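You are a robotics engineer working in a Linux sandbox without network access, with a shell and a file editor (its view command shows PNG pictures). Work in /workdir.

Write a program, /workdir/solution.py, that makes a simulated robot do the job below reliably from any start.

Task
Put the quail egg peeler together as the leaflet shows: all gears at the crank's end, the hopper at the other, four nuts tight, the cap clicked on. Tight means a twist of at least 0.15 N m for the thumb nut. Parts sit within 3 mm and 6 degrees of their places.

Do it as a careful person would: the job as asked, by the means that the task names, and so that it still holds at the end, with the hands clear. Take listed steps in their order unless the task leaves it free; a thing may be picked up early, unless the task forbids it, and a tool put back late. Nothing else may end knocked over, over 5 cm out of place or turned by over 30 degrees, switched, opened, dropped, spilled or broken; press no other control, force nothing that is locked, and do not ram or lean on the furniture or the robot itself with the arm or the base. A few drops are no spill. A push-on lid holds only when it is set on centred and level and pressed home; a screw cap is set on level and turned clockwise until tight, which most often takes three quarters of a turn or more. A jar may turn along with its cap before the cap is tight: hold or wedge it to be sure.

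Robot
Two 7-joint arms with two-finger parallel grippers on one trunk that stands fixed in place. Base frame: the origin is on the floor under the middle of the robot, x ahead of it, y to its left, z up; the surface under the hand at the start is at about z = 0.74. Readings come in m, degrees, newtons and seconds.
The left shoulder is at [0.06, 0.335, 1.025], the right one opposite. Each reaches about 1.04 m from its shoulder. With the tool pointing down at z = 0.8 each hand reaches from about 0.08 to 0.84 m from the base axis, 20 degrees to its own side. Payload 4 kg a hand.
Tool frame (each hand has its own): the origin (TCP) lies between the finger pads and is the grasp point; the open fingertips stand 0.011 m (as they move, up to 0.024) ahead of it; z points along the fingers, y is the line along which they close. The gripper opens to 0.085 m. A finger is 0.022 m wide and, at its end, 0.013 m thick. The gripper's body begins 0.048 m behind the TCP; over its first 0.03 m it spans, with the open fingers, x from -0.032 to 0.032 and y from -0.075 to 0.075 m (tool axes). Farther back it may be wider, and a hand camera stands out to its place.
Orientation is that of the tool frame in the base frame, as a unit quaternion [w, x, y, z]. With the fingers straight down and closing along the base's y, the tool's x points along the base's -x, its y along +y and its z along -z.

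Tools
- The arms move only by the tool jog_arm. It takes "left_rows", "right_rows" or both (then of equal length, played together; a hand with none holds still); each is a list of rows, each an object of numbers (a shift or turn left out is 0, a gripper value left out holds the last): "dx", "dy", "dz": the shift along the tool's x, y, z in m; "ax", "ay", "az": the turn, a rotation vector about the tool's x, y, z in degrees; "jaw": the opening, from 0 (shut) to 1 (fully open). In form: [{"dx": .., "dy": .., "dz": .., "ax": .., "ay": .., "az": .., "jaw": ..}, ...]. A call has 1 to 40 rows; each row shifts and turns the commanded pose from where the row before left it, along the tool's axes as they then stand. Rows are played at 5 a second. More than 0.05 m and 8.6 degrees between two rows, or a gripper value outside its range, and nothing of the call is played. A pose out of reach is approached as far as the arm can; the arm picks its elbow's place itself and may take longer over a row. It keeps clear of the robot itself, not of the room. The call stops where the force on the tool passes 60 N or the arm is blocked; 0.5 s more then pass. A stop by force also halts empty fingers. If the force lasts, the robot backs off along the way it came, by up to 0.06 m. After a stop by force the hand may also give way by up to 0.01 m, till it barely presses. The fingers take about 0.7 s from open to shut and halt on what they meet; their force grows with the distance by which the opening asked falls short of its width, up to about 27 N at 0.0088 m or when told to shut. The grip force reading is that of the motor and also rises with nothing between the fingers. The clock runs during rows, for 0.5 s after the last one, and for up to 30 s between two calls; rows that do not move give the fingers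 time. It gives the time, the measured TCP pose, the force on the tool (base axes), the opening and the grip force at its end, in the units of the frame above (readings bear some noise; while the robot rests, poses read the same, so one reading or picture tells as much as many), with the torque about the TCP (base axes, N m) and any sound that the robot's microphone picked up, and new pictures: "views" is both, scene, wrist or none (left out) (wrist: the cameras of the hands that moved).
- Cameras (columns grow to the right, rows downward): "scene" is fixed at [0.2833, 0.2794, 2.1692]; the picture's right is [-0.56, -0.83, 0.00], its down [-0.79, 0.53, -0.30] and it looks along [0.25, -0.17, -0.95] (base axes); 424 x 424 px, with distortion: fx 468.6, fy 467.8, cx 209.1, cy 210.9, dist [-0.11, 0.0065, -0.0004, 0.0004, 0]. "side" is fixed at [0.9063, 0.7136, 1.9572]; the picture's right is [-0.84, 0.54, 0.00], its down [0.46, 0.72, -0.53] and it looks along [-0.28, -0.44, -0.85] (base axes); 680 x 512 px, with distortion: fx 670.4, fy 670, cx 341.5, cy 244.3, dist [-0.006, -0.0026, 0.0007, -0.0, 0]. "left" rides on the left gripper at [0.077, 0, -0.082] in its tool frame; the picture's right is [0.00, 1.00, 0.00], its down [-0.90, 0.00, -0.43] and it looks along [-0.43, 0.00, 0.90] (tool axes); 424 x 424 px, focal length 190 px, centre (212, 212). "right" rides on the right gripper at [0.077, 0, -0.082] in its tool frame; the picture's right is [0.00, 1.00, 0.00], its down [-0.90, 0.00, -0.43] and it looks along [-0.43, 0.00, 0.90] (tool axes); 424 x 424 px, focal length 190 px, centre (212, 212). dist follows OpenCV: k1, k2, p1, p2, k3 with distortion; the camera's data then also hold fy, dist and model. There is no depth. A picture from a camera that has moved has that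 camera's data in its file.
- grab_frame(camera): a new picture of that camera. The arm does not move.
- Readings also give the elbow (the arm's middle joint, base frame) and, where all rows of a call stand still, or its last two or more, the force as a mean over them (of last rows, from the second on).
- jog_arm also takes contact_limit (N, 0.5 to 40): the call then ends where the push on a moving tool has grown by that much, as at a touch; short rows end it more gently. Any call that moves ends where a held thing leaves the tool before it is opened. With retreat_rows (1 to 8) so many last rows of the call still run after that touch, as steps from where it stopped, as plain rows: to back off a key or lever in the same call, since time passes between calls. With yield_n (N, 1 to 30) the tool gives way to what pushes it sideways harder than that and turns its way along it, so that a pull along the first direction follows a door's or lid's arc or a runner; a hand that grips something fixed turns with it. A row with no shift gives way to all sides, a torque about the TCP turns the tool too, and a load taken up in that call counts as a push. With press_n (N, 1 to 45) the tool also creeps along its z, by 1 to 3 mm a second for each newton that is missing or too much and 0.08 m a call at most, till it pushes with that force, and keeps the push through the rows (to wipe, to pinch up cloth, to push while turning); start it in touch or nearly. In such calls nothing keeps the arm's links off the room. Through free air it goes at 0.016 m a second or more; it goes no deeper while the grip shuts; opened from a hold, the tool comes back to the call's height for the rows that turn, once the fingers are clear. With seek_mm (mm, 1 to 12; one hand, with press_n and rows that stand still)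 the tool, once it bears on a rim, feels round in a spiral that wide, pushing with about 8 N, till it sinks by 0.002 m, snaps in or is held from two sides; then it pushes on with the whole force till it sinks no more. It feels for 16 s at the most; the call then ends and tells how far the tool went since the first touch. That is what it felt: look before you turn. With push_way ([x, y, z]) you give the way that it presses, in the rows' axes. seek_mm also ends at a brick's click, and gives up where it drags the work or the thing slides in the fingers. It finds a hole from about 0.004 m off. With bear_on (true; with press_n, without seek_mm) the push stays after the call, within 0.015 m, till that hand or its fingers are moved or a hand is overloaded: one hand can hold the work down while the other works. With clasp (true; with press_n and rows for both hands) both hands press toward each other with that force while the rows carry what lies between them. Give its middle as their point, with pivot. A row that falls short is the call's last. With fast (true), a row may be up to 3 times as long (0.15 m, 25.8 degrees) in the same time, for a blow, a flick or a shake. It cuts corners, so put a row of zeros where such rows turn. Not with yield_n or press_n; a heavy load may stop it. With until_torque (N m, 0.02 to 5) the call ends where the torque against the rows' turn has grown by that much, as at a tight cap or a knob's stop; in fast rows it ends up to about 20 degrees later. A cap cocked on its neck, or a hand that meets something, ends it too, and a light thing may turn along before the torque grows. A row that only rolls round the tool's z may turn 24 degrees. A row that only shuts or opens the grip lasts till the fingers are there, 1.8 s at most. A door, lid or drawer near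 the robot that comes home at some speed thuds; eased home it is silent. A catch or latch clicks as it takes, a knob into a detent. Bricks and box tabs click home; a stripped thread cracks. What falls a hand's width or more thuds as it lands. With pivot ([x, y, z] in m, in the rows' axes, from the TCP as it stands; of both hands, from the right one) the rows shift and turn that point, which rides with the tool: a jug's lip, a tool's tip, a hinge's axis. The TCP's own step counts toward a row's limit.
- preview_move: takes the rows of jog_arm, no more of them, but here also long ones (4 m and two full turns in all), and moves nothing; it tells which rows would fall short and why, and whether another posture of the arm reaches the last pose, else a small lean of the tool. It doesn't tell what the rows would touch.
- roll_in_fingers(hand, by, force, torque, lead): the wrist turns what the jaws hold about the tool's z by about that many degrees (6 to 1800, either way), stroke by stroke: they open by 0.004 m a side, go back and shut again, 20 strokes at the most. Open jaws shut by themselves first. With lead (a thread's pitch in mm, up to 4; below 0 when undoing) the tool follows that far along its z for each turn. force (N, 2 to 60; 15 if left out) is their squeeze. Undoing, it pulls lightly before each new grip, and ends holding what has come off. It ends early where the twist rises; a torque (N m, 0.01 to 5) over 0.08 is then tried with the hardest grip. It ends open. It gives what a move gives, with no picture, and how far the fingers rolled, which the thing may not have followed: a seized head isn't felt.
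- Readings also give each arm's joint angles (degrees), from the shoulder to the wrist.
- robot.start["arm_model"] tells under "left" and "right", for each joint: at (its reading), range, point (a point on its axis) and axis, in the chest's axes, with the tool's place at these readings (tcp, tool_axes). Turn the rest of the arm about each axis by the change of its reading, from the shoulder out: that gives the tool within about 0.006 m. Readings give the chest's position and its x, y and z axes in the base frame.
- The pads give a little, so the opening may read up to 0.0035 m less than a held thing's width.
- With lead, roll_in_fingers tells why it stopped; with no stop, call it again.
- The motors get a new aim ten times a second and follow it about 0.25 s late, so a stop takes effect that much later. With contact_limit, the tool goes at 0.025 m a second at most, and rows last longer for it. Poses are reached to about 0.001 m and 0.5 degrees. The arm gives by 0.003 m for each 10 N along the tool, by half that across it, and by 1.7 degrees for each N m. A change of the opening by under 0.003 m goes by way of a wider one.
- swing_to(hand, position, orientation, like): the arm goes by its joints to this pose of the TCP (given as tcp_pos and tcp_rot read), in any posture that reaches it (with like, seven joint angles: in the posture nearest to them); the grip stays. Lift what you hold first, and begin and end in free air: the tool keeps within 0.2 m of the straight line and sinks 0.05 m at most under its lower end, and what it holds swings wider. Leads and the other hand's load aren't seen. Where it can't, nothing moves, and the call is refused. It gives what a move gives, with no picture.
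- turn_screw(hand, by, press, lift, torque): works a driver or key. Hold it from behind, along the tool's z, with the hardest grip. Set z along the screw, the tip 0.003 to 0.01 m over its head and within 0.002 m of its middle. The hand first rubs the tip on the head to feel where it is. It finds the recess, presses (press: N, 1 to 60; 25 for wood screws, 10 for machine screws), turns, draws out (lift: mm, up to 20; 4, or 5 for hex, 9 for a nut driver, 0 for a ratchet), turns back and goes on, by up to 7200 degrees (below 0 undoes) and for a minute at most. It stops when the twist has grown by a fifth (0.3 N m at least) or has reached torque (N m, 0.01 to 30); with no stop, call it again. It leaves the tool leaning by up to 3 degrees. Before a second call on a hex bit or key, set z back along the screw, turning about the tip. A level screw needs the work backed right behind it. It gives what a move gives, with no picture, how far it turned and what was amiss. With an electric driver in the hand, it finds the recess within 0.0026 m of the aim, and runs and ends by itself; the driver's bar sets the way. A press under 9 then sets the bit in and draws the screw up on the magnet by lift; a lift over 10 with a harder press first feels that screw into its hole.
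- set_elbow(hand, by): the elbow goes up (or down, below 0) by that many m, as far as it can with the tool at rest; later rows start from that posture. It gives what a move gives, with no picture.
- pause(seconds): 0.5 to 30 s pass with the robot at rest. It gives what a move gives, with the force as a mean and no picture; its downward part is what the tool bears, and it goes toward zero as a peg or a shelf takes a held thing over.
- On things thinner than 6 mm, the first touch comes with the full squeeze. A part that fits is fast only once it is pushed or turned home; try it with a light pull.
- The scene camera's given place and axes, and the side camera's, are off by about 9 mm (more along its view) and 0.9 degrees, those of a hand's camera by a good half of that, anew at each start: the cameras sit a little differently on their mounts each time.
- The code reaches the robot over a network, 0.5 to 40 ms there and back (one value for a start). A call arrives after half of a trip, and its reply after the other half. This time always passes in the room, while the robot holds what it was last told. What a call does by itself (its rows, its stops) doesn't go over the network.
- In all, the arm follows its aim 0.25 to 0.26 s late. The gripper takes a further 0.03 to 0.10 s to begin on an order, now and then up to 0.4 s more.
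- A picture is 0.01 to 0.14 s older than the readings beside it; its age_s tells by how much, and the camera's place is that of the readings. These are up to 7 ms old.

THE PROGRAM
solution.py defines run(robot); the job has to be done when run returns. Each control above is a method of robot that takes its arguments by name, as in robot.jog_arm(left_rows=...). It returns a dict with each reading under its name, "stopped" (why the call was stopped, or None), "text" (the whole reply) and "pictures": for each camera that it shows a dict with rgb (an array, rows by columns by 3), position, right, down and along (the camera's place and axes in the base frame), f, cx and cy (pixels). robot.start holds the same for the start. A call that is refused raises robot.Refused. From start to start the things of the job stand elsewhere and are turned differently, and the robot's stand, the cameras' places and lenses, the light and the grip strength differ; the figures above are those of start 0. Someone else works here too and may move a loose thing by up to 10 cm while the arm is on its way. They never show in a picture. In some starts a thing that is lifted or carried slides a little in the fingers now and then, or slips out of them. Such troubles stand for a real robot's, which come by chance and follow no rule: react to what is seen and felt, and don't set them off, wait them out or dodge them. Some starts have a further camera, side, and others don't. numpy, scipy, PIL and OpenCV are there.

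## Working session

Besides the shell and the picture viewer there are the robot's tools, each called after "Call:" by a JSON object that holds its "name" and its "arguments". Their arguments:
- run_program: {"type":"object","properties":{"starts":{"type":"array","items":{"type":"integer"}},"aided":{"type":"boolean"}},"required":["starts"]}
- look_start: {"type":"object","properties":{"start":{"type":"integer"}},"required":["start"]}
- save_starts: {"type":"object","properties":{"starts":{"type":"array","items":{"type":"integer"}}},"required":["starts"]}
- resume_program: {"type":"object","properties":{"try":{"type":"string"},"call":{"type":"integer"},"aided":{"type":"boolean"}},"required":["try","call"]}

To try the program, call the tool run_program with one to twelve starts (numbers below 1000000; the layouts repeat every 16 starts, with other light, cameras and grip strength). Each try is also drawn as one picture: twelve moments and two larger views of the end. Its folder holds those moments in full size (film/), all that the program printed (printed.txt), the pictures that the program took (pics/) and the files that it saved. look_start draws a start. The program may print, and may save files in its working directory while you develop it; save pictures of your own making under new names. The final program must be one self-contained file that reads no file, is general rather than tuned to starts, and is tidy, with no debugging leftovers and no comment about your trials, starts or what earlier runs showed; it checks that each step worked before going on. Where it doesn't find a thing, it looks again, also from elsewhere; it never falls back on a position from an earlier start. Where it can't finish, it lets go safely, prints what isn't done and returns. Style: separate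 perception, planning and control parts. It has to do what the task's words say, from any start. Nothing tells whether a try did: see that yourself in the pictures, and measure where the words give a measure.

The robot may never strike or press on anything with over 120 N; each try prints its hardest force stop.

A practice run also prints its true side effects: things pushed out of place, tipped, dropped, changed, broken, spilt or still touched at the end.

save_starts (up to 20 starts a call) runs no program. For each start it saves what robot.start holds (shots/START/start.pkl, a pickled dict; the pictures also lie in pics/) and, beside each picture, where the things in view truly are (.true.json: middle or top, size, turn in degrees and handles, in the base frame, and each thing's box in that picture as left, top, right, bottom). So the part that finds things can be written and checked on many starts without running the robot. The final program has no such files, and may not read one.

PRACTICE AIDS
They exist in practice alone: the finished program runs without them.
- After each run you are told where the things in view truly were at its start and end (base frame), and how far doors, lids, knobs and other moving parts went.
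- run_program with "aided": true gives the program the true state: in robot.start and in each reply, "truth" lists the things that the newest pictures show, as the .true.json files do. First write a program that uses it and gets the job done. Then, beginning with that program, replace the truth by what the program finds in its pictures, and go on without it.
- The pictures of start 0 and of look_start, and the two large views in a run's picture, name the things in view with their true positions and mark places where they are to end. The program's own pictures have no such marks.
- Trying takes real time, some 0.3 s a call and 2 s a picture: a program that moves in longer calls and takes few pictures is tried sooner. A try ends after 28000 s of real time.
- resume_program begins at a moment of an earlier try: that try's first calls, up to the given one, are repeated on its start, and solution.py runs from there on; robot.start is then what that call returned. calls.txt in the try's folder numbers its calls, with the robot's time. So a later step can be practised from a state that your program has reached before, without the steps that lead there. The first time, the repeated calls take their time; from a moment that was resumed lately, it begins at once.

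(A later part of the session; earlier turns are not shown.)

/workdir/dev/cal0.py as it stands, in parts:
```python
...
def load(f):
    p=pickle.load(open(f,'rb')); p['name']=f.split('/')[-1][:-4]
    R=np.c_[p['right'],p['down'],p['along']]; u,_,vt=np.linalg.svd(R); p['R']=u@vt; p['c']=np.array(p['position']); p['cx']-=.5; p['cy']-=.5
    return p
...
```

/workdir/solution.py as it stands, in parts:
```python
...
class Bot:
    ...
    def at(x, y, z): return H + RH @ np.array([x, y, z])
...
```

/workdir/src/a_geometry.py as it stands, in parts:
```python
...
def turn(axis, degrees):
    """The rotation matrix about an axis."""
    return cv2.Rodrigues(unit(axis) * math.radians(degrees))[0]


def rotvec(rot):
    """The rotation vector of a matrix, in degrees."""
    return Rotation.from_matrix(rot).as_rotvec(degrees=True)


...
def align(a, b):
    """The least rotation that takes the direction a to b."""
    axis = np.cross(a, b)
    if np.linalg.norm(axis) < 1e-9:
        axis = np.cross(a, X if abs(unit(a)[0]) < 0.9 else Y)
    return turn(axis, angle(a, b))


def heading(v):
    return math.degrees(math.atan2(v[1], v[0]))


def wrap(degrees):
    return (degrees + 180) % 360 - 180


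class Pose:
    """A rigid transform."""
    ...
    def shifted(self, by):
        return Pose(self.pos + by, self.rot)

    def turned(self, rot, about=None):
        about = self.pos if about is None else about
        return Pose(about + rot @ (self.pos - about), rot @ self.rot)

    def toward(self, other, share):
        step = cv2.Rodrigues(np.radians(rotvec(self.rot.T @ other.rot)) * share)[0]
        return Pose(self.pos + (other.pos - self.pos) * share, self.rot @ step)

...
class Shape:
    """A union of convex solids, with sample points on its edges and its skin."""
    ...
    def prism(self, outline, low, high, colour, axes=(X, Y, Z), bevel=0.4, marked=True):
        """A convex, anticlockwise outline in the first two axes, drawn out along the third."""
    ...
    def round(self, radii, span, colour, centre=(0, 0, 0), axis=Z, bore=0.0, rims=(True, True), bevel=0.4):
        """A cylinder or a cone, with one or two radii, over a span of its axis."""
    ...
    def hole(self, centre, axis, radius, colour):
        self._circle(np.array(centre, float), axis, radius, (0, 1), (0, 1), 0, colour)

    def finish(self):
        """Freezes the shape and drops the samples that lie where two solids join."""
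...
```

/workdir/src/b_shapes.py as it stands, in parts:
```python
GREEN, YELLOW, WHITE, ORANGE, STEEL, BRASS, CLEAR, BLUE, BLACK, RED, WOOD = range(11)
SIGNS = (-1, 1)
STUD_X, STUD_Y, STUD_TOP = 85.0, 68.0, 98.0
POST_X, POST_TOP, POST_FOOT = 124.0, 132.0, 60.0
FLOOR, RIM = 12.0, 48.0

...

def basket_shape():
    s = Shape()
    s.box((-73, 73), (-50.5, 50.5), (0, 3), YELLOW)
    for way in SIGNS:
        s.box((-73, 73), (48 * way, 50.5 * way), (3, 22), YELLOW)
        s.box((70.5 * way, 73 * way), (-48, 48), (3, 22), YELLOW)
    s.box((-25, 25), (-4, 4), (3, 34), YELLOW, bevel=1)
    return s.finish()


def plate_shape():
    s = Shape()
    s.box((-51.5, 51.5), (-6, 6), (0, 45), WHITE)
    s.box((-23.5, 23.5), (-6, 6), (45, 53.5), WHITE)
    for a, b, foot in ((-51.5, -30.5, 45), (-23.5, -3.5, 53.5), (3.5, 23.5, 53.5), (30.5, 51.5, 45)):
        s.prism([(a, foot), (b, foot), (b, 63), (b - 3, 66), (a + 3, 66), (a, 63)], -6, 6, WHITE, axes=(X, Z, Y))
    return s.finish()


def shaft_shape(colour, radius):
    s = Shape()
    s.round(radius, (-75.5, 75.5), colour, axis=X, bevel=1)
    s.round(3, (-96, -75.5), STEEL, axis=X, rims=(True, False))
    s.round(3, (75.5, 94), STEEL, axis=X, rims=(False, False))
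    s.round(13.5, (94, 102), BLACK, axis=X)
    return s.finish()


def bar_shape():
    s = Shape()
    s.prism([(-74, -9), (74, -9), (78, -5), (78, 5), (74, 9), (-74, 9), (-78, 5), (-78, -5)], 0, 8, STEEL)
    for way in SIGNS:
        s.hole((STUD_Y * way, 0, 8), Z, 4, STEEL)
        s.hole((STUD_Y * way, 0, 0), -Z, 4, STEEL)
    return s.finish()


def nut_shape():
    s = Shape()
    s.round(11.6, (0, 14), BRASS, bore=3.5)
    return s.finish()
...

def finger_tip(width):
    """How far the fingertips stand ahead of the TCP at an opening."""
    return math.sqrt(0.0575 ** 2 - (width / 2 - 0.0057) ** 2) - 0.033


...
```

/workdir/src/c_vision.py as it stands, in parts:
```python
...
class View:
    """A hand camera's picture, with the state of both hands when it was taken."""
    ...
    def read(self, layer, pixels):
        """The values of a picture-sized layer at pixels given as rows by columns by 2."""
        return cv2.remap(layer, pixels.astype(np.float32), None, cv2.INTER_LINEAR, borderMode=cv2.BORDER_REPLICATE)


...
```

View /workdir/v/a.png

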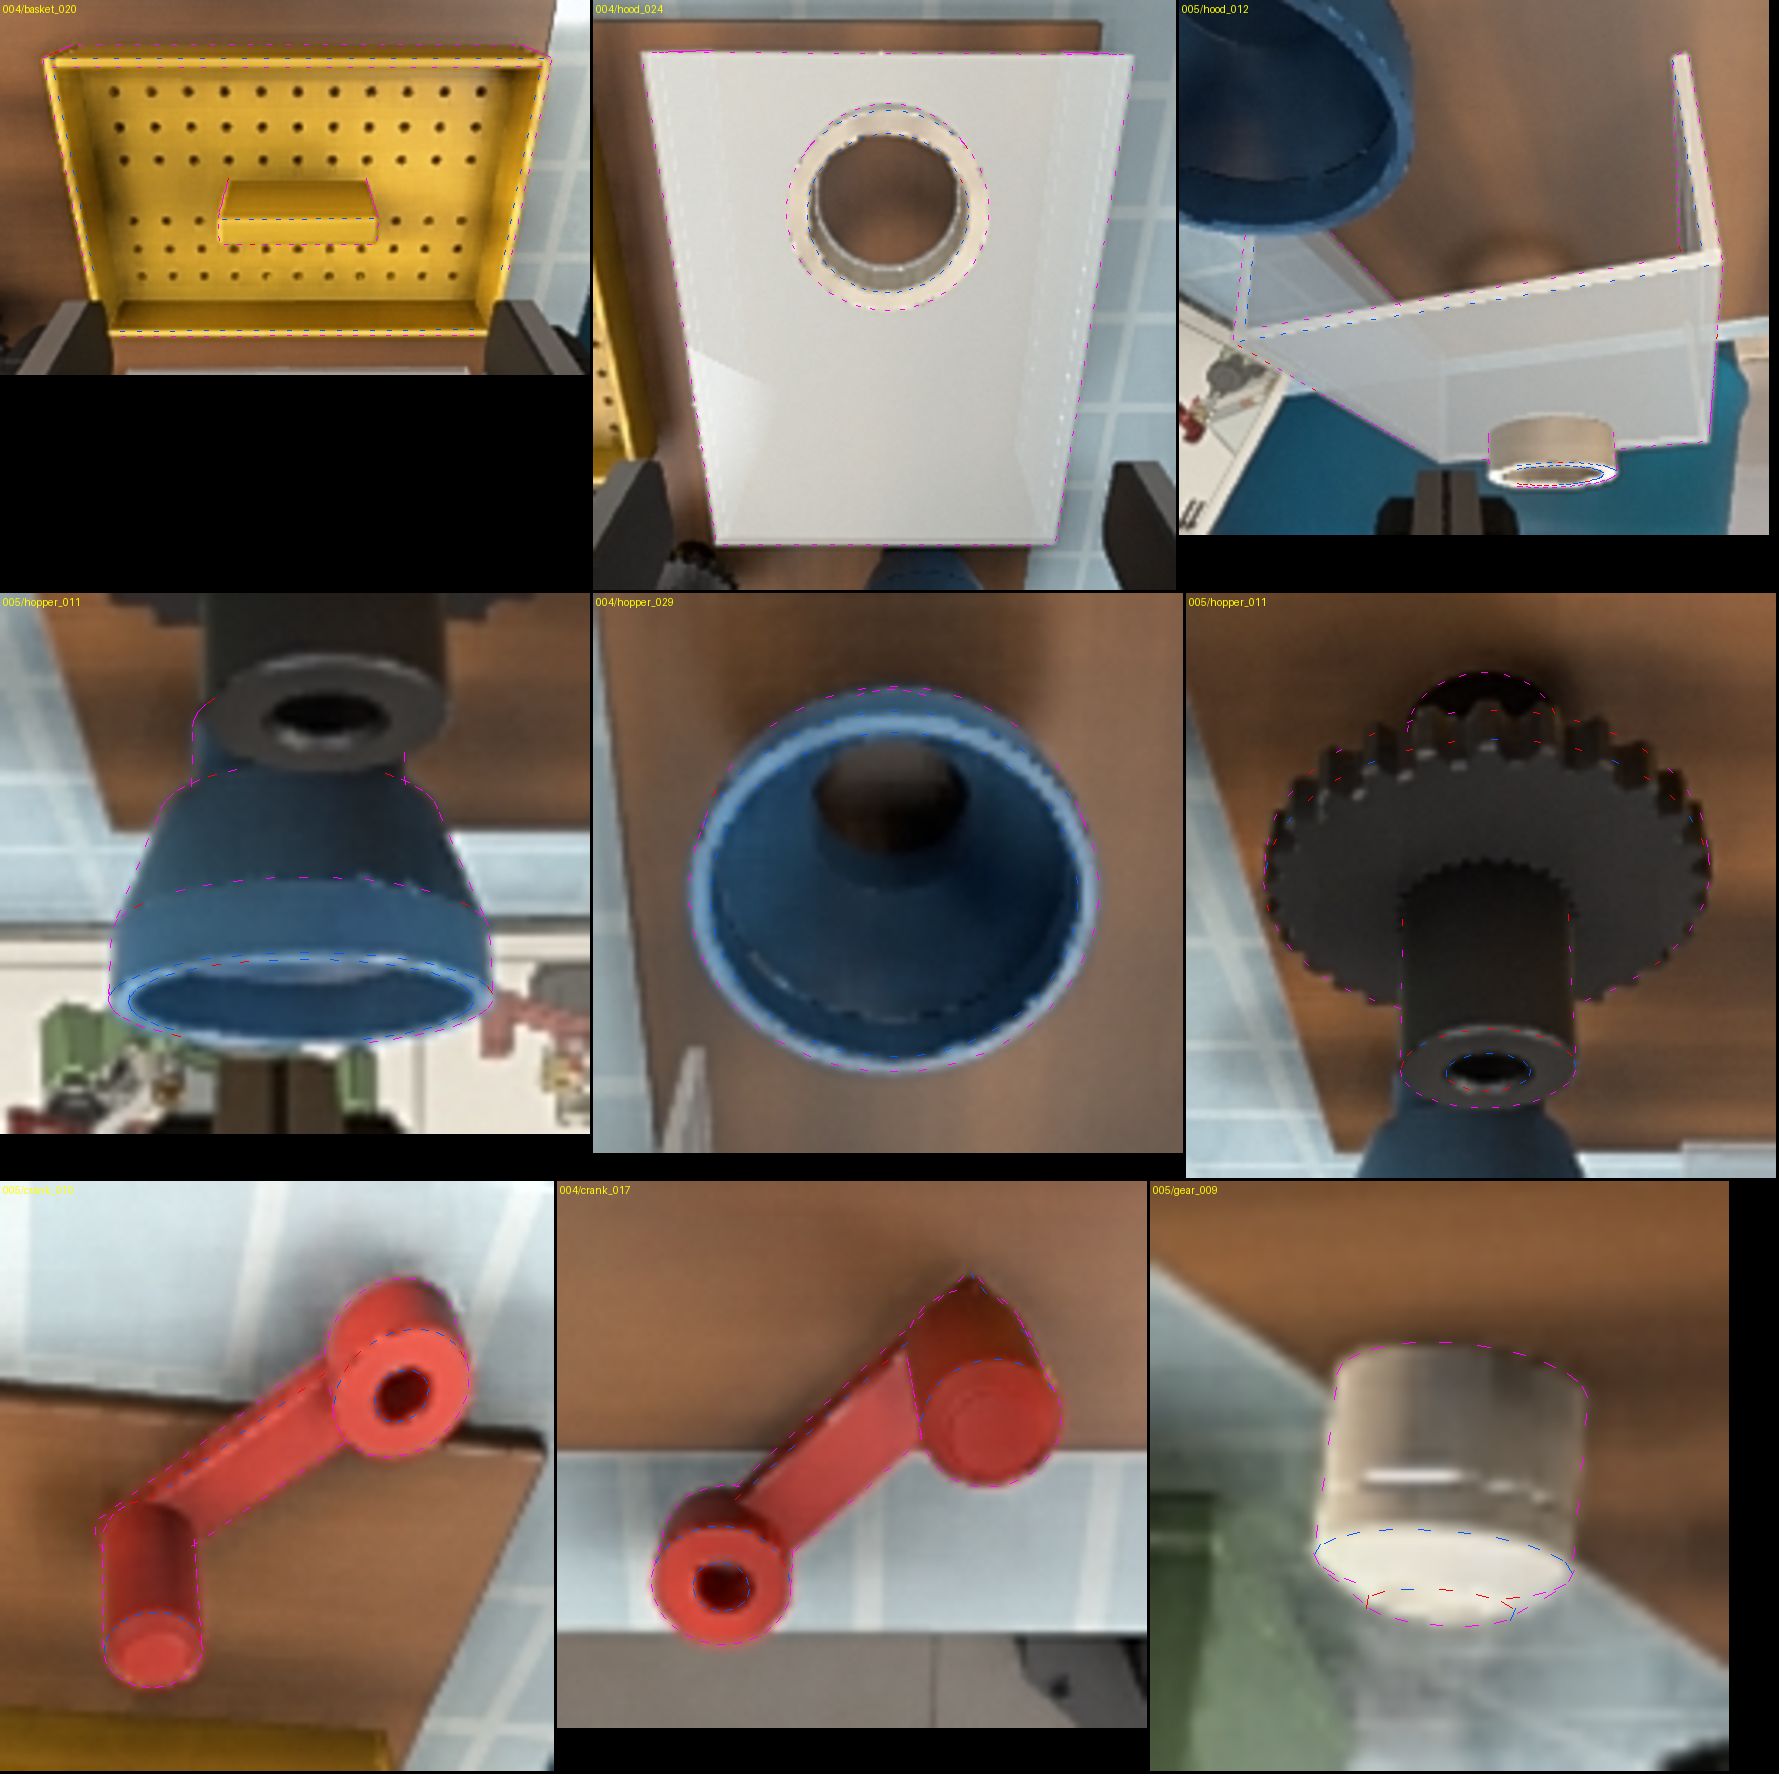

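```bash
cd /workdir && python - <<'E'
s=open('src/b_shapes.py').read()
a=s.index('def basket_shape'); b=s.index('def finger_tip')
s=s[:a]+'''def basket_shape():
    s = Shape()
    s.box((-73, 73), (-50.5, 50.5), (0, 3), YELLOW)
    for way in SIGNS:
        s.box((-73, 73), (47.7 * way, 50.5 * way), (3, 22), YELLOW)
        s.box((70.2 * way, 73 * way), (-47.7, 47.7), (3, 22), YELLOW)
    s.box((-25, 25), (-4.6, 4.6), (3, 34), YELLOW, bevel=1)
    return s.finish()


def plate_shape():
    s = Shape()
    s.box((-51.5, 51.5), (-6, 6), (0, 45.5), WHITE)
    s.box((-23.6, 23.6), (-6, 6), (45.5, 53.5), WHITE)
    for a, b, foot in ((-51.5, -30.4, 45.5), (-23.6, -3.4, 53.5), (3.4, 23.6, 53.5), (30.4, 51.5, 45.5)):
        left, right = (2 if abs(end) > 50 else 3 for end in (a, b))
        s.prism([(a, foot), (b, foot), (b, 66 - right), (b - right, 66), (a + left, 66), (a, 66 - left)],
                -6, 6, WHITE, axes=(X, Z, Y))
    return s.finish()


def shaft_shape(colour, radius):
    s = Shape()
    s.round(radius, (-76, 76), colour, axis=X, bevel=1)
    s.round(3, (-96, -76), STEEL, axis=X, rims=(True, False))
    s.round(3, (76, 94), STEEL, axis=X, rims=(False, False))
    s.round(14.2, (94, 102), BLACK, axis=X)
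    return s.finish()


def bar_shape():
    s = Shape()
    s.prism([(-74, -9), (74, -9), (78, -5), (78, 5), (74, 9), (-74, 9), (-78, 5), (-78, -5)], 0, 8, STEEL)
    for way in SIGNS:
        s.hole((STUD_Y * way, 0, 8), Z, 3.7, STEEL)
        s.hole((STUD_Y * way, 0, 0), -Z, 3.7, STEEL)
    return s.finish()


def nut_shape():
    s = Shape()
    s.round(6, (0, 4), BRASS, rims=(True, False))
    s.round(11.6, (4, 14), BRASS, bore=3.7)
    return s.finish()


def hood_shape():
    s = Shape()
    s.box((-73.5, 73.5), (-56, 56), (49.2, 52.2), CLEAR)
    for way in SIGNS:
        s.box((-73.5, 73.5), (52.7 * way, 56 * way), (0, 49.2), CLEAR)
    s.round(23, (52.2, 68), WHITE, (RING_X, 0, 0), bore=18.1)
    return s.finish()


def hopper_shape():
    s = Shape()
    s.round(17.1, (0, 15.5), BLUE, rims=(True, False))
    s.round((22, 29), (15.5, 36), BLUE, rims=(True, False))
    s.round(29, (36, 46.8), BLUE, bore=26, rims=(False, True))
    return s.finish()


def gear_shape():
    s = Shape()
    s.round(9.7, (0, 22), BLACK, bore=4.6, rims=(True, False))
    s.round(25.8, (22, 27), BLACK)
    s.round(9.8, (27, 48), BLACK, bore=4.6, rims=(False, True))
    return s.finish()


def crank_shape():
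    s = Shape()
    s.round(10.8, (0, 14), RED, bore=4.4)
    s.box((8, 60), (-6.7, 6.7), (0, 6), RED)
    s.round(8.8, (6, 35.5), RED, (52, 0, 0), rims=(False, True))
    s.round((8.8, 5), (35.5, 38), RED, (52, 0, 0), rims=(False, False))
    return s.finish()


def cap_shape():
    s = Shape()
    s.round(9, (0, 14.2), WHITE)
    s.round((9, 5.1), (14.2, 17.2), WHITE, rims=(False, True))
    return s.finish()


'''+s[b:]
s=s.replace("FLOOR, RIM = 12.0, 48.0","FLOOR, RIM, RING_X = 12.0, 48.0, -40.0")
open('src/b_shapes.py','w').write(s)
E
cat > dev/xbase.py <<'E'

import pickle, time
DOWN = np.diag([-1., 1., -1.])
def down(yaw=0., pitch=0.): return turn(Z, yaw) @ turn(Y, -pitch) @ DOWN
def quat(q): return Rotation.from_quat([q[1], q[2], q[3], q[0]]).as_matrix()
def show(p): return f"{np.round(p.pos*1000,2).tolist()} yaw {heading(p.rot[:,0]):.2f} tilt {np.round(rotvec(align(Z,p.rot[:,2]))[:2],2).tolist()}"
CAM_IN_TOOL = Pose([0.077, 0, -0.082], Rotation.from_matrix(np.array([[0, 1, 0], [-0.9025, 0, -0.4306], [-0.4306, 0, 0.9025]]).T).as_matrix())
MOUNTS = {'left': Pose(np.array([-0.77,-0.98,-2.84])*MM,Rotation.from_rotvec([0.078,0.207,0.031],degrees=True).as_matrix()),
 'right': Pose(np.array([1.44,1.25,3.54])*MM,Rotation.from_rotvec([0.362,0.649,0.256],degrees=True).as_matrix())}
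STILL = dict(dx=0.)
class XB:
    def __init__(s, robot): s.r = robot; s.last = robot.start; s.n = 0; s.calls = 0
    def tool(s, h): return Pose(s.last[h + '_tcp_pos'], quat(s.last[h + '_tcp_rot']))
    def call(s, name, say=None, **kw):
        r = getattr(s.r, name)(**kw); s.calls += 1
        if 'time_s' in r and 'left_tcp_pos' in r: s.last = r
        if r.get('stopped'): print('   STOPPED', r['stopped'])
        extra = [l for l in r['text'].split('\n') if not l.startswith(('left_', 'right_', 'chest', 'time_s', 'truth'))]
        if extra and name != 'grab_frame': print('   TEXT', ' | '.join(extra)[:600])
        return r
    def st(s, h, tag='', ref=None):
        t = s.tool(h); t = t if ref is None else ref.inv() @ t
        t = Pose(t.pos, t.rot @ DOWN)
        print(f"[{s.calls}] {tag} t={s.last['time_s']:.1f} {h} {show(t)} F={s.last[h+'_ft_force']} T={s.last[h+'_wrist_torque']} w={s.last[h+'_width']} g={s.last[h+'_grip_force']} j={s.last[h+'_joint angles']}")
    def rows(s, a, b, step=.045, astep=8.4):
        d, ang = a.gap(b); n = max(1, math.ceil(d / step), math.ceil(ang / astep)); out = []; p = a
        for i in range(1, n + 1):
            q = a.toward(b, i / n); rel = p.inv() @ q
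            out.append(dict(zip(('dx', 'dy', 'dz', 'ax', 'ay', 'az'), map(float, [*rel.pos, *rotvec(rel.rot)])))); p = q
        return out
    def jog(s, h, rows, **kw):
        for i in range(0, len(rows), 40):
            r = s.call('jog_arm', **{h + '_rows': rows[i:i + 40]}, **kw)
            if r['stopped']: break
        return r
    def move(s, h, *poses, step=.045, jaw=None, still=2, **kw):
        a = s.tool(h); rows = []
        for b in poses: rows += s.rows(a, b, step); a = b
        if jaw is not None: rows[0]['jaw'] = float(jaw) / .085
        r = s.jog(h, rows + [STILL] * still, **kw)
        d, ang = s.tool(h).gap(b)
        if not r['stopped'] and (d > .0015 or ang > .7): print('   MISS', round(d * 1000, 1), round(ang, 1), s.last[h + '_joint angles'])
        return r
    def yaw(s, h):
        R = s.tool(h).rot; y = math.degrees(math.atan2(-R[0, 1], R[1, 1])); j7 = s.last[h + '_joint angles'][6]
        return y + 360 * round(((141 - j7 if h == 'left' else j7 - 141) - y) / 360)
    def go(s, h, goal, top=.93, **kw):
        a = s.tool(h); y0 = s.yaw(h); R = goal.rot; y1 = math.degrees(math.atan2(-R[0, 1], R[1, 1]))
        az = heading(goal.pos - [.06, .335 if h == 'left' else -.335, 0]); mid = az + (180 if h == 'left' else -180)
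        y1 = mid + wrap(y1 - mid)
        a1 = Pose([*a.pos[:2], max(a.pos[2], top)], a.rot); b1 = Pose([*goal.pos[:2], max(goal.pos[2], top)], R)
        m = Pose((a1.pos + b1.pos) / 2, turn(Z, (y1 - y0) / 2) @ a.rot)
        return s.move(h, a1, m, b1, goal, **kw)
    def jaw(s, h, w, n=1): return s.jog(h, [dict(jaw=float(w) / .085)] + [STILL] * n)
    def by(s, h, d, **kw): return s.move(h, s.tool(h).shifted(np.array(d) * MM), **kw)
    def snap(s, h, name='p'):
        pic = dict(s.call('grab_frame', camera=h)['pictures'][h]); s.n += 1
        tools = {k: s.tool(k) for k in ('left', 'right')}; widths = {k: max(s.last[k + '_width'], 0) for k in tools}
        pickle.dump(dict(pic, hand=h, tools={k: (t.pos, t.rot) for k, t in tools.items()}, widths=widths), open(f'{name}_{s.n:03d}.pkl', 'wb'))
        return View(pic, h, tools, widths, MOUNTS) if h in tools else None
    def truth(s, name=''):
        for t in s.last.get('truth', []):
            if name in str(t): print('   TRUTH', t)
HOUS = {'left': at(628.21, 60.34, 740, -112.47), 'right': at(629.57, 59.47, 740, -112.55)}
def grip(x, y, z, yaw=0., pitch=0.): return Pose(np.array([x, y, z]) * MM, down(yaw, pitch))
E
cat > dev/mk.sh <<'E'
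#!/bin/bash
cd /workdir; cat src/a_*.py src/b_*.py src/c_*.py dev/xbase.py dev/$1.py > solution.py; python -c "import solution" && echo ok
E
chmod +x dev/mk.sh
cat > dev/x1.py <<'E'

def run(robot):
    b = XB(robot); h = 'left'; H = HOUS[h]
    print({k: v for k, v in robot.start.items() if k not in ('pictures', 'text')})
    g = H @ grip(0, -56.5, 52, 180)
    b.go(h, g.shifted(Z * .06), jaw=.035); b.st(h, 'over', H)
    b.move(h, g, contact_limit=5); b.st(h, 'down', H)
    b.jaw(h, 0); b.st(h, 'shut', H)
    b.call('pause', seconds=1); b.st(h, 'rest', H)
    b.by(h, (-20, 0, 0), step=.005); b.st(h, 'drag', H)
    b.call('pause', seconds=1); b.st(h, 'rest', H)
    b.by(h, (-50, 0, 0), step=.02); b.st(h, 'drag', H)
    b.by(h, (0, 0, 6), step=.002); b.st(h, 'lift', H)
    b.call('pause', seconds=1); b.st(h, 'rest', H)
    b.snap(h)
    t = b.tool(h); c = (t @ g.inv() @ H).pos
    b.move(h, t.turned(turn(Z, -60), c)); b.st(h, 'turned', H)
    b.by(h, (0, 0, -12), contact_limit=8); b.st(h, 'set', H)
    b.jog(h, [STILL] * 3); b.st(h, 'still', H)
    b.jog(h, [STILL] * 3); b.st(h, 'still', H)
    b.jaw(h, .035); b.st(h, 'open', H)
    b.by(h, (0, 0, 150)); b.snap(h); b.truth('housing')
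E
dev/mk.sh x1
```

```text
ok
```

Call:
{"name": "run_program", "arguments": {"starts": [0], "aided": true}}

```text
start 0: the program ran to its end; ended at 27 s after 17 calls; force stops 0; side effects: none; picture: runs/006_start0/film.png
truly, at the start (base frame, m): peeler housing middle [0.623, 0.045, 0.806], turned -112.0 degrees; shell basket middle [0.583, 0.376, 0.765], turned -90.0 degrees; bearing plate middle [0.778, -0.189, 0.781], turned -89.0 degrees; clamp bar middle [0.542, -0.256, 0.76], turned -89.0 degrees; bearing plate middle [0.781, -0.313, 0.781], turned -89.0 degrees; clamp bar middle [0.586, -0.255, 0.76], turned -89.0 degrees; rubber roller middle [0.632, -0.257, 0.766], turned -89.0 degrees; rubber roller middle [0.678, -0.256, 0.766], turned -89.0 degrees; feed worm middle [0.724, -0.255, 0.766], turned -89.0 degrees; peeler hood middle [0.725, 0.376, 0.782], turned -90.0 degrees; egg hopper middle [0.74, 0.245, 0.771], turned -90.0 degrees; crown gear middle [0.64, 0.245, 0.772], turned -90.0 degrees; crank middle [0.462, 0.405, 0.767], turned -45.0 degrees; thumb nut middle [0.454, -0.09, 0.747], turned 12.0 degrees; thumb nut middle [0.474, -0.246, 0.755], turned -160.0 degrees; thumb nut middle [0.495, -0.287, 0.755], turned -89.0 degrees
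truly, at the end (base frame, m): peeler housing middle [0.553, 0.06, 0.806], turned -164.0 degrees; shell basket middle [0.583, 0.376, 0.765], turned -90.0 degrees; bearing plate middle [0.778, -0.189, 0.781], turned -89.0 degrees; clamp bar middle [0.542, -0.256, 0.76], turned -89.0 degrees; bearing plate middle [0.781, -0.313, 0.781], turned -89.0 degrees; clamp bar middle [0.586, -0.255, 0.76], turned -89.0 degrees; rubber roller middle [0.632, -0.257, 0.766], turned -89.0 degrees; rubber roller middle [0.678, -0.256, 0.766], turned -89.0 degrees; feed worm middle [0.724, -0.255, 0.766], turned -89.0 degrees; peeler hood middle [0.725, 0.376, 0.782], turned -90.0 degrees; egg hopper middle [0.74, 0.245, 0.771], turned -90.0 degrees; crown gear middle [0.64, 0.245, 0.772], turned -90.0 degrees; crank middle [0.462, 0.405, 0.767], turned -45.0 degrees; thumb nut middle [0.454, -0.09, 0.747], turned 12.0 degrees; thumb nut middle [0.474, -0.246, 0.755], turned -160.0 degrees; thumb nut middle [0.495, -0.287, 0.755], turned -89.0 degrees
18, 52.0] yaw -178.72 tilt [0.73, 0.48] F=[8.9, 2.0, 0.2] T=[-0.03, -0.22, 0.44] w=0.0089 g=27.0 j=[18.4, 45.6, -17.1, 91.6, 18.1, 45.0, 67.8]
   TEXT left joints allow a turn about the tool's z of: [140.0, -310.0]
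   MISS 6.9 0.7 [18.4, 45.4, -17.4, 91.8, 17.9, 45.5, 67.9]
[8] lift t=16.8 left [24.71, -121.38, 53.1] yaw -178.88 tilt [0.09, 0.35] F=[3.4, -0.1, -7.1] T=[-0.03, -0.27, 0.42] w=0.0089 g=26.7 j=[18.4, 45.4, -17.4, 91.8, 17.9, 45.5, 67.9]
[9] rest t=18.3 left [24.69, -121.61, 53.1] yaw -178.88 tilt [0.09, 0.35] F=[3.5, 0.6, -7.7] T=[-0.06, -0.25, 0.46] w=0.0089 g=27.1 j=[18.4, 45.4, -17.4, 91.8, 17.9, 45.5, 67.9]
   TEXT left joints allow a turn about the tool's z of: [70.0, -360.0]
   MISS 3.9 0.5 [4.6, 51.1, -33.7, 85.7, 33.0, 53.2, 123.2]
[11] turned t=20.9 left [-24.33, -93.08, 56.6] yaw 120.73 tilt [0.2, 0.36] F=[3.3, -0.7, -11.2] T=[0.08, -0.04, 0.58] w=0.0125 g=26.8 j=[4.6, 51.1, -33.7, 85.7, 33.0, 53.2, 123.2]
   STOPPED stopped in row 2 (left hand): the force on the tool changed by as much as was asked; the commanded pose now lies on the row's line, as far along as the tool got
   TEXT left joints allow a turn about the tool's z of: [70.0, -360.0] | stopped in row 2 (left hand): the force on the tool changed by as much as was asked; the commanded pose now lies on the row's line, as far along as the tool got
[12] set t=22.1 left [-25.46, -91.92, 53.5] yaw 121.88 tilt [0.62, -0.2] F=[1.5, 0.0, -7.4] T=[-0.04, -0.16, 0.55] w=0.0111 g=26.9 j=[4.2, 51.3, -33.5, 86.1, 32.9, 52.0, 122.5]
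   TEXT left joints allow a turn about the tool's z of: [70.0, -360.0]
[13] still t=23.2 left [-25.52, -91.51, 53.5] yaw 121.88 tilt [0.72, -0.15] F=[2.2, -0.4, -9.3] T=[-0.08, -0.07, 0.58] w=0.0111 g=26.7 j=[4.2, 51.3, -33.5, 86.0, 32.9, 52.0, 122.5]
   TEXT left joints allow a turn about the tool's z of: [70.0, -360.0]
[14] still t=24.3 left [-25.52, -91.51, 53.5] yaw 121.88 tilt [0.72, -0.15] F=[3.3, -0.9, -9.4] T=[-0.1, -0.04, 0.58] w=0.0111 g=26.3 j=[4.2, 51.3, -33.5, 86.0, 32.9, 52.0, 122.5]
   TEXT left joints allow a turn about the tool's z of: [70.0, -360.0]
[15] open t=25.4 left [-25.48, -92.14, 53.7] yaw 120.85 tilt [0.77, -0.26] F=[-0.1, 1.0, 0.5] T=[0.01, 0.02, 0.03] w=0.0348 g=0.0 j=[4.0, 51.3, -33.8, 86.1, 33.1, 52.0, 123.3]
   TEXT left joints allow a turn about the tool's z of: [70.0, -360.0]
   TRUTH {'name': 'peeler housing', 'centre': [0.553, 0.06, 0.806], 'size': [0.25, 0.161, 0.132], 'yaw': -164.0, 'tilt': 0, 'foot_top_z': [0.74, 0.872]}
```

```bash
cd /workdir && cut -c1-2500 runs/006_start0/printed.txt | head -24
```

```text
{'stopped': None, 'time_s': 0.0, 'left_tcp_pos': [0.5261, 0.1355, 1.018], 'left_tcp_rot': [0.0, 0.0, 1.0, 0.0], 'left_ft_force': [-0.1, 0.1, 1.0], 'left_wrist_torque': [0.01, 0.0, 0.0], 'left_width': 0.0852, 'left_grip_force': 0.1, 'left_joint angles': [0.9, 33.3, -38.9, 73.4, 20.5, 80.2, 141.5], 'left_elbow': [0.2865, 0.3351, 1.3806], 'right_tcp_pos': [0.4695, -0.2737, 1.0699], 'right_tcp_rot': [0.0, 0.0, 1.0, 0.0], 'right_ft_force': [0.1, -1.1, -0.2], 'right_wrist_torque': [-0.02, -0.01, -0.05], 'right_width': 0.0852, 'right_grip_force': 0.1, 'right_joint angles': [-38.1, 32.5, -78.1, 84.0, 31.8, 88.7, 141.3], 'right_elbow': [0.226, -0.4765, 1.3841], 'chest position': [-0.0, 0.0001, 1.0247], 'chest axes': [[1.0, 0.0004, 0.0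], [-0.0004, 1.0, 0.0], [0.0, 0.0, 1.0]], 'truth': [{'name': 'peeler housing', 'centre': [0.623, 0.045, 0.806], 'size': [0.25, 0.161, 0.132], 'yaw': -112.0, 'tilt': 0, 'foot_top_z': [0.74, 0.872]}, {'name': 'shell basket', 'centre': [0.583, 0.376, 0.765], 'size': [0.146, 0.101, 0.034], 'yaw': -90.0, 'tilt': 0, 'foot_top_z': [0.748, 0.782]}, {'name': 'bearing plate', 'centre': [0.778, -0.189, 0.781], 'size': [0.103, 0.012, 0.066], 'yaw': -89.0, 'tilt': 0, 'foot_top_z': [0.748, 0.814]}, {'name': 'clamp bar', 'centre': [0.542, -0.256, 0.76], 'size': [0.156, 0.018, 0.008], 'yaw': -89.0, 'tilt': 0, 'foot_top_z': [0.756, 0.764]}, {'name': 'bearing plate', 'centre': [0.781, -0.313, 0.781], 'size': [0.103, 0.012, 0.066], 'yaw': -89.0, 'tilt': 0, 'foot_top_z': [0.748, 0.814]}, {'name': 'clamp bar', 'centre': [0.586, -0.255, 0.76], 'size': [0.156, 0.018, 0.008], 'yaw': -89.0, 'tilt': 0, 'foot_top_z': [0.756, 0.764]}, {'name': 'rubber roller', 'centre': [0.632, -0.257, 0.766], 'size': [0.198, 0.026, 0.026], 'yaw': -89.0, 'tilt': 11, 'foot_top_z': [0.75, 0.781]}, {'name': 'rubber roller', 'centre': [0.678, -0.256, 0.766], 'size': [0.198, 0.026, 0.026], 'yaw': -89.0, 'tilt': 11, 'foot_top_z': [0.75, 0.781]}, {'name': 'feed worm', 'centre': [0.724, -0.255, 0.766], 'size': [0.198, 0.026, 0.026], 'yaw': -89.0, 'tilt': 11, 'foot_top_z': [0.75, 0.781]}, {'name': 'peeler hood', 'centre': [0.725, 0.376, 0.782], 'size': [0.147, 0.112, 0.068], 'yaw': -90.0, 'tilt': 0, 'foot_top_z': [0.748, 0.816]}, {'name': 'egg hopper', 'centre': [0.74, 0.245, 0.771], 'size': [0.058, 0.058, 0.047], 'yaw': -90.0, 'tilt': 0, 'foot_top_z': [0.748, 0.795]}, {'name': 'crown gear', 'centre': [0.64, 0.245, 0.772], 'size': [0.052, 0.052, 0.048], 'yaw': -90.0, 'tilt': 0, 'foot_top_
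   TEXT left joints allow a turn about the tool's z of: [120.0, -300.0]
[1] over t=4.0 left [0.46, -56.2, 111.9] yaw -179.96 tilt [-0.13, -0.19] F=[0.4, 0.6, 0.2] T=[-0.02, -0.01, 0.01] w=0.0353 g=0.0 j=[15.6, 47.5, -19.1, 73.8, 15.8, 61.3, 75.9]
   TEXT left joints allow a turn about the tool's z of: [120.0, -300.0]
[2] down t=7.3 left [-0.05, -55.76, 51.9] yaw -179.96 tilt [-0.06, 0.32] F=[-0.4, 0.3, 0.1] T=[0.0, -0.01, 0.03] w=0.0353 g=0.0 j=[16.4, 52.0, -17.7, 76.7, 17.6, 54.0, 74.3]
   TEXT left joints allow a turn about the tool's z of: [120.0, -300.0]
[3] shut t=8.6 left [-0.93, -55.48, 52.3] yaw -179.96 tilt [0.35, 0.32] F=[0.6, 1.1, 0.7] T=[-0.05, -0.18, -0.04] w=0.0089 g=26.7 j=[16.3, 51.8, -17.7, 77.1, 17.7, 53.4, 74.3]
[4] rest t=10.1 left [-0.93, -55.48, 52.3] yaw -179.96 tilt [0.35, 0.32] F=[1.7, 2.0, -0.2] T=[-0.17, -0.19, -0.05] w=0.0089 g=26.8 j=[16.3, 51.8, -17.7, 77.1, 17.7, 53.4, 74.3]
   TEXT left joints allow a turn about the tool's z of: [130.0, -300.0]
   MISS 3.8 1.1 [16.8, 50.0, -17.4, 81.2, 17.7, 50.8, 72.0]
[5] drag t=12.1 left [4.89, -70.6, 52.3] yaw -178.97 tilt [0.76, 0.32] F=[8.0, -0.1, 0.6] T=[-0.08, -0.13, 0.45] w=0.0089 g=26.2 j=[16.8, 50.0, -17.4, 81.2, 17.7, 50.8, 72.0]
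[6] rest t=13.6 left [4.89, -70.6, 52.3] yaw -178.97 tilt [0.76, 0.32] F=[8.6, 0.4, 1.0] T=[-0.06, -0.18, 0.38] w=0.0089 g=27.3 j=[16.8, 50.0, -17.4, 81.2, 17.7, 50.8, 72.0]
   TEXT left joints allow a turn about the tool's z of: [140.0, -310.0]
   MISS 1.8 0.3 [18.4, 45.6, -17.1, 91.6, 18.1, 45.0, 67.8]
[7] drag t=15.1 left [22.32, -117.18, 52.0] yaw -178.72 tilt [0.73, 0.48] F=[8.9, 2.0, 0.2] T=[-0.03, -0.22, 0.44] w=0.0089 g=27.0 j=[18.4, 45.6, -17.1, 91.6, 18.1, 45.0, 67.8]
   TEXT left joints allow a turn about the tool's z of: [140.0, -310.0]
   MISS 6.9 0.7 [18.4, 45.4, -17.4, 91.8, 17.9, 45.5, 67.9]
[8] lift t=16.8 left [24.71, -121.38, 53.1] yaw -178.88 tilt [0.09, 0.35] F=[3.4, -0.1, -7.1] T=[-0.03, -0.27, 0.42] w=0.0089 g=26.7 j=[18.4, 45.4, -17.4, 91.8, 17.9, 45.5, 67.9]
[9] rest t=18.3 left [24.69, -121.61, 53.1] yaw -178.88 tilt [0.09, 0.35] F=[3.5, 0.6, -7.7] T=[-0.06, -0.25, 0.46] w=0.0089 g=27.1 j=[18.4, 45.4, -17.4, 91.8, 17.9, 45.5, 67.9]
   TEXT left joints allow a turn about the tool's z of: [70.0, -360.0]
   MISS 3.9 0.5 [4.6, 51.1, -33.7, 85.7, 33.0, 53.2, 123.2]
[11] turned t=20.9 left [-24.33, -93.08, 56.6] yaw 120.73 tilt [0.2, 0.36] F=[3.3, -0.7, -11.2] T=[0.08, -0.04, 0.58] w=0.0125 g=26.8 j=[4.6, 51.1, -33.7, 85.7, 33.0, 53.2, 123.2]
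   STOPPED stopped in row 2 (left hand): the force on the tool changed by as much as was asked; the commanded pose now lies on the row's line, as far along as the tool got
   TEXT left joints allow a turn about the tool's z of: [70.0, -360.0] | stopped in row 2 (left hand): the force on the tool changed by as much as was asked; the commanded pose now lies on the row's line, as far along as the tool got
```

View /workdir/runs/006_start0/film.png

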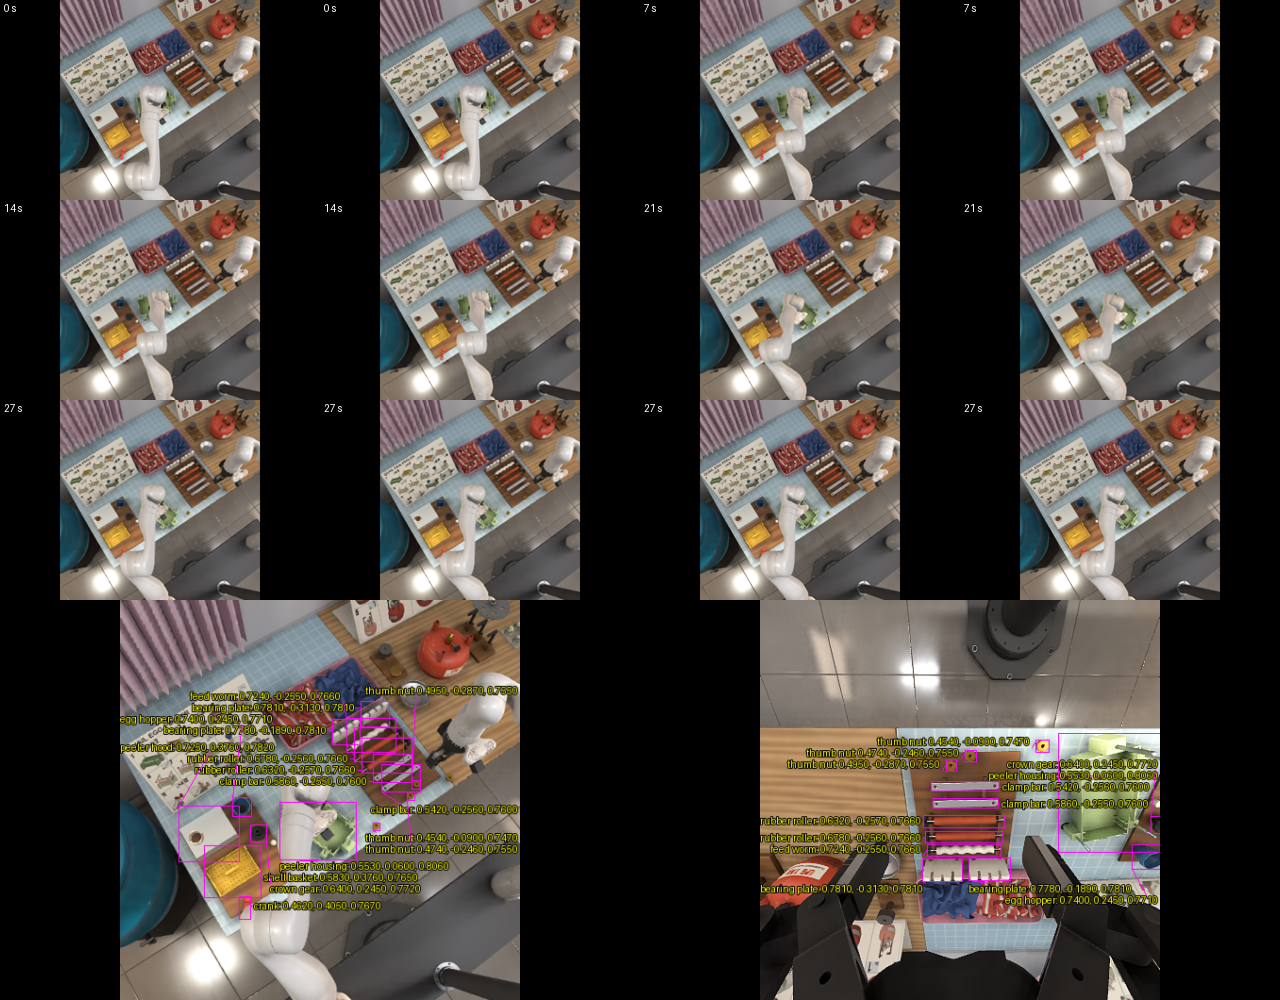

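```bash
cd /workdir && python - <<'E'
import json,glob,pickle,numpy as np
for s in range(16):
    T={}
    for f in glob.glob(f'shots/{s}/**/*.true.json',recursive=True):
        d=json.load(open(f))
        for t in (d if isinstance(d,list) else d.get('things',d)):
            T[(t['name'],tuple(t['centre']))]=t
    def f(n): return ' '.join(f"({t['centre'][0]*1000:.0f},{t['centre'][1]*1000:.0f}"+(f",{t['yaw']:.0f}" if n not in('thumb nut','egg hopper','crown gear') else '')+(f",z{t['foot_top_z'][0]*1000:.0f}" if t['foot_top_z'][0]<.7475 and n!='peeler housing' else '')+(f",T{t['tilt']}" if t['tilt'] and 'ro' not in n else '')+')' for k,t in sorted(T.items()) if k[0]==n)
    print(s,'H',f('peeler housing'),'bar',f('clamp bar').split()[0],'pl',f('bearing plate').split()[-1],'K',f('shell basket'),'O',f('peeler hood'),'P',f('egg hopper'),'G',f('crown gear'),'C',f('crank'),'N',f('thumb nut'))
s=pickle.load(open('shots/0/start.pkl','rb'))
print(json.dumps(s['arm_model']['left']))
print(json.dumps(s['arm_model']['right']))
E
```

```text
0 H (623,45,-112) bar (542,-256,-89) pl (781,-313,-89) K (583,376,-90) O (725,376,-90) P (740,245) G (640,245) C (462,405,-45) N (454,-90,z740) (474,-246) (495,-287)
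1 H (611,-6,88) bar (482,-288,-88) pl (720,-344,-88) K (531,296,-76) O (675,323,-93) P (684,191) G (573,166) C (410,366,-14) N (410,-310) (433,-260) (434,-219)
2 H (634,149,27) bar (535,-137,-90) pl (773,-77,-90) K (583,476,-90) O (725,476,-90) P (740,345) G (643,331) C (476,496,-84) N (446,-5,z740) (482,-154) (487,-106)
3 H (597,89,-90) bar (483,-193,-90) pl (720,-131,-90) K (525,422,-88) O (663,443,85) P (686,296) G (608,266) C (421,370,-37) N (387,-149,z740) (413,-202) (423,-19,z740)
4 H (680,41,-76) bar (533,-243,-90) pl (770,-181,-90) K (598,378,-92) O (740,374,-92) P (751,243) G (651,246) C (487,340,-64) N (444,-291,z740) (455,-49,z740) (462,-207)
5 H (661,99,-81) bar (529,-207,-91) pl (768,-151,-91) K (572,429,-91) O (714,426,-91) P (727,295) G (642,287) C (473,395,34) N (469,41,z740) (481,-152) (487,-195)
6 H (529,163,180) bar (489,-136,-91) pl (726,-77,-91) K (519,456,-89) O (661,460,-89) P (675,309) G (559,320) C (421,440,38) N (410,-42,z735,T50) (421,-89) (440,-166)
7 H (679,-60,-83) bar (533,-343,-90) pl (770,-281,-90) K (571,264,-89) O (713,266,-89) P (730,136) G (596,135) C (480,240,65) N (435,-362,z740) (437,-236,z740) (549,-208,z738,T15)
8 H (614,141,148) bar (533,-143,-90) pl (770,-81,-90) K (552,496,-127) O (725,476,-90) P (740,345) G (604,329) C (440,417,-87,z740) N (434,-9,z740) (435,-190,z740) (485,-113)
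9 H (510,9,-172) bar (483,-243,-90) pl (720,-181,-90) K (545,384,-94) O (687,375,-94) P (693,243) G (606,258) C (438,369,-76) N (399,-205,z738,T14) (422,-312) (466,-132)
10 H (453,38,-98) bar (433,-243,-90) pl (670,-181,-90) K (483,376,-90) O (625,376,-90) P (640,245) G (504,243) C (387,378,-90) N (350,-211,z738,T14) (351,-141,z735,T37) (353,-266,z734,T51)
11 H (587,127,158) bar (533,-143,-90) pl (770,-81,-90) K (583,476,-90) O (725,476,-90) P (740,345) G (615,330) C (456,485,-179,z740,T14) N (451,-129,z734,T43) (451,-65,z738,T15) (485,-173)
12 H (509,108,-5) bar (487,-202,-89) pl (725,-259,-89) K (527,432,-87) O (669,439,-87) P (686,285) G (579,315) C (431,430,-87) N (382,-151,z740) (391,-197,z740) (412,-62,z740)
13 H (647,41,10) bar (583,-243,-90) pl (820,-181,-90) K (633,376,-90) O (775,376,-90) P (818,226) G (646,255) C (489,377,-100,z740) N (488,-303,z740) (489,-215,z740) (584,-91,z740)
14 H (569,129,-161) bar (543,-136,-91) pl (781,-78,-91) K (583,476,-90) O (725,476,-90) P (740,345) G (598,362) C (487,478,-90) N (434,-126,z740) (437,-62,z740) (449,-179,z740)
15 H (579,29,2) bar (487,-218,-88) pl (726,-274,-88) K (537,378,-93) O (678,370,-93) P (686,239) G (552,253) C (427,357,-144) N (387,-117,z740) (403,-229,z738,T13) (431,-169)
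{"at": [0.87, 33.27, -38.91, 73.4, 20.47, 80.2, 141.46], "range": [[-175.0, 175.0], [-126.0, 126.0], [-175.0, 175.0], [2.0, 145.0], [-175.0, 175.0], [-117.0, 117.0], [-175.0, 175.0]], "point": [[0.06, 0.33, -0.1284], [0.0601, 0.3354, 0.0], [0.1756, 0.34, 0.1759], [0.2875, 0.3333, 0.354], [0.4448, 0.2005, 0.3207], [0.5264, 0.1354, 0.3027], [0.5263, 0.1352, 0.1352]], "axis": [[0.0, 0.0, -1.0], [0.0152, 0.9999, 0.0], [0.5485, -0.0084, 0.8361], [0.5369, 0.7701, -0.3445], [0.771, -0.6137, -0.1702], [0.6228, 0.7824, 0.0], [0.0, 0.0, -1.0]], "slides": [false, false, false, false, false, false, false], "tcp": [0.5263, 0.1352, -0.0068], "tool_axes": [[-1.0, -0.0004, 0.0], [-0.0004, 1.0, 0.0], [0.0, 0.0, -1.0]]}
{"at": [-38.12, 32.54, -78.13, 83.98, 31.79, 88.72, 141.35], "range": [[-175.0, 175.0], [-126.0, 126.0], [-175.0, 175.0], [2.0, 145.0], [-175.0, 175.0], [-117.0, 117.0], [-175.0, 175.0]], "point": [[0.06, -0.33, -0.1284], [0.0567, -0.3342, 0.0], [0.1418, -0.4091, 0.1774], [0.2274, -0.4747, 0.3581], [0.3869, -0.3402, 0.3569], [0.4695, -0.274, 0.3546], [0.4695, -0.2738, 0.1872]], "axis": [[0.0, 0.0, 1.0], [0.6173, 0.7867, 0.0], [-0.4231, 0.332, -0.8431], [-0.5221, 0.6711, 0.5263], [-0.7808, -0.6244, 0.0216], [-0.6246, 0.781, -0.0004], [-0.0009, -0.0002, 1.0]], "slides": [false, false, false, false, false, false, false], "tcp": [0.4696, -0.2738, 0.0451], "tool_axes": [[-1.0, 0.0, -0.0009], [0.0, 1.0, 0.0002], [0.0009, 0.0002, -1.0]]}
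```

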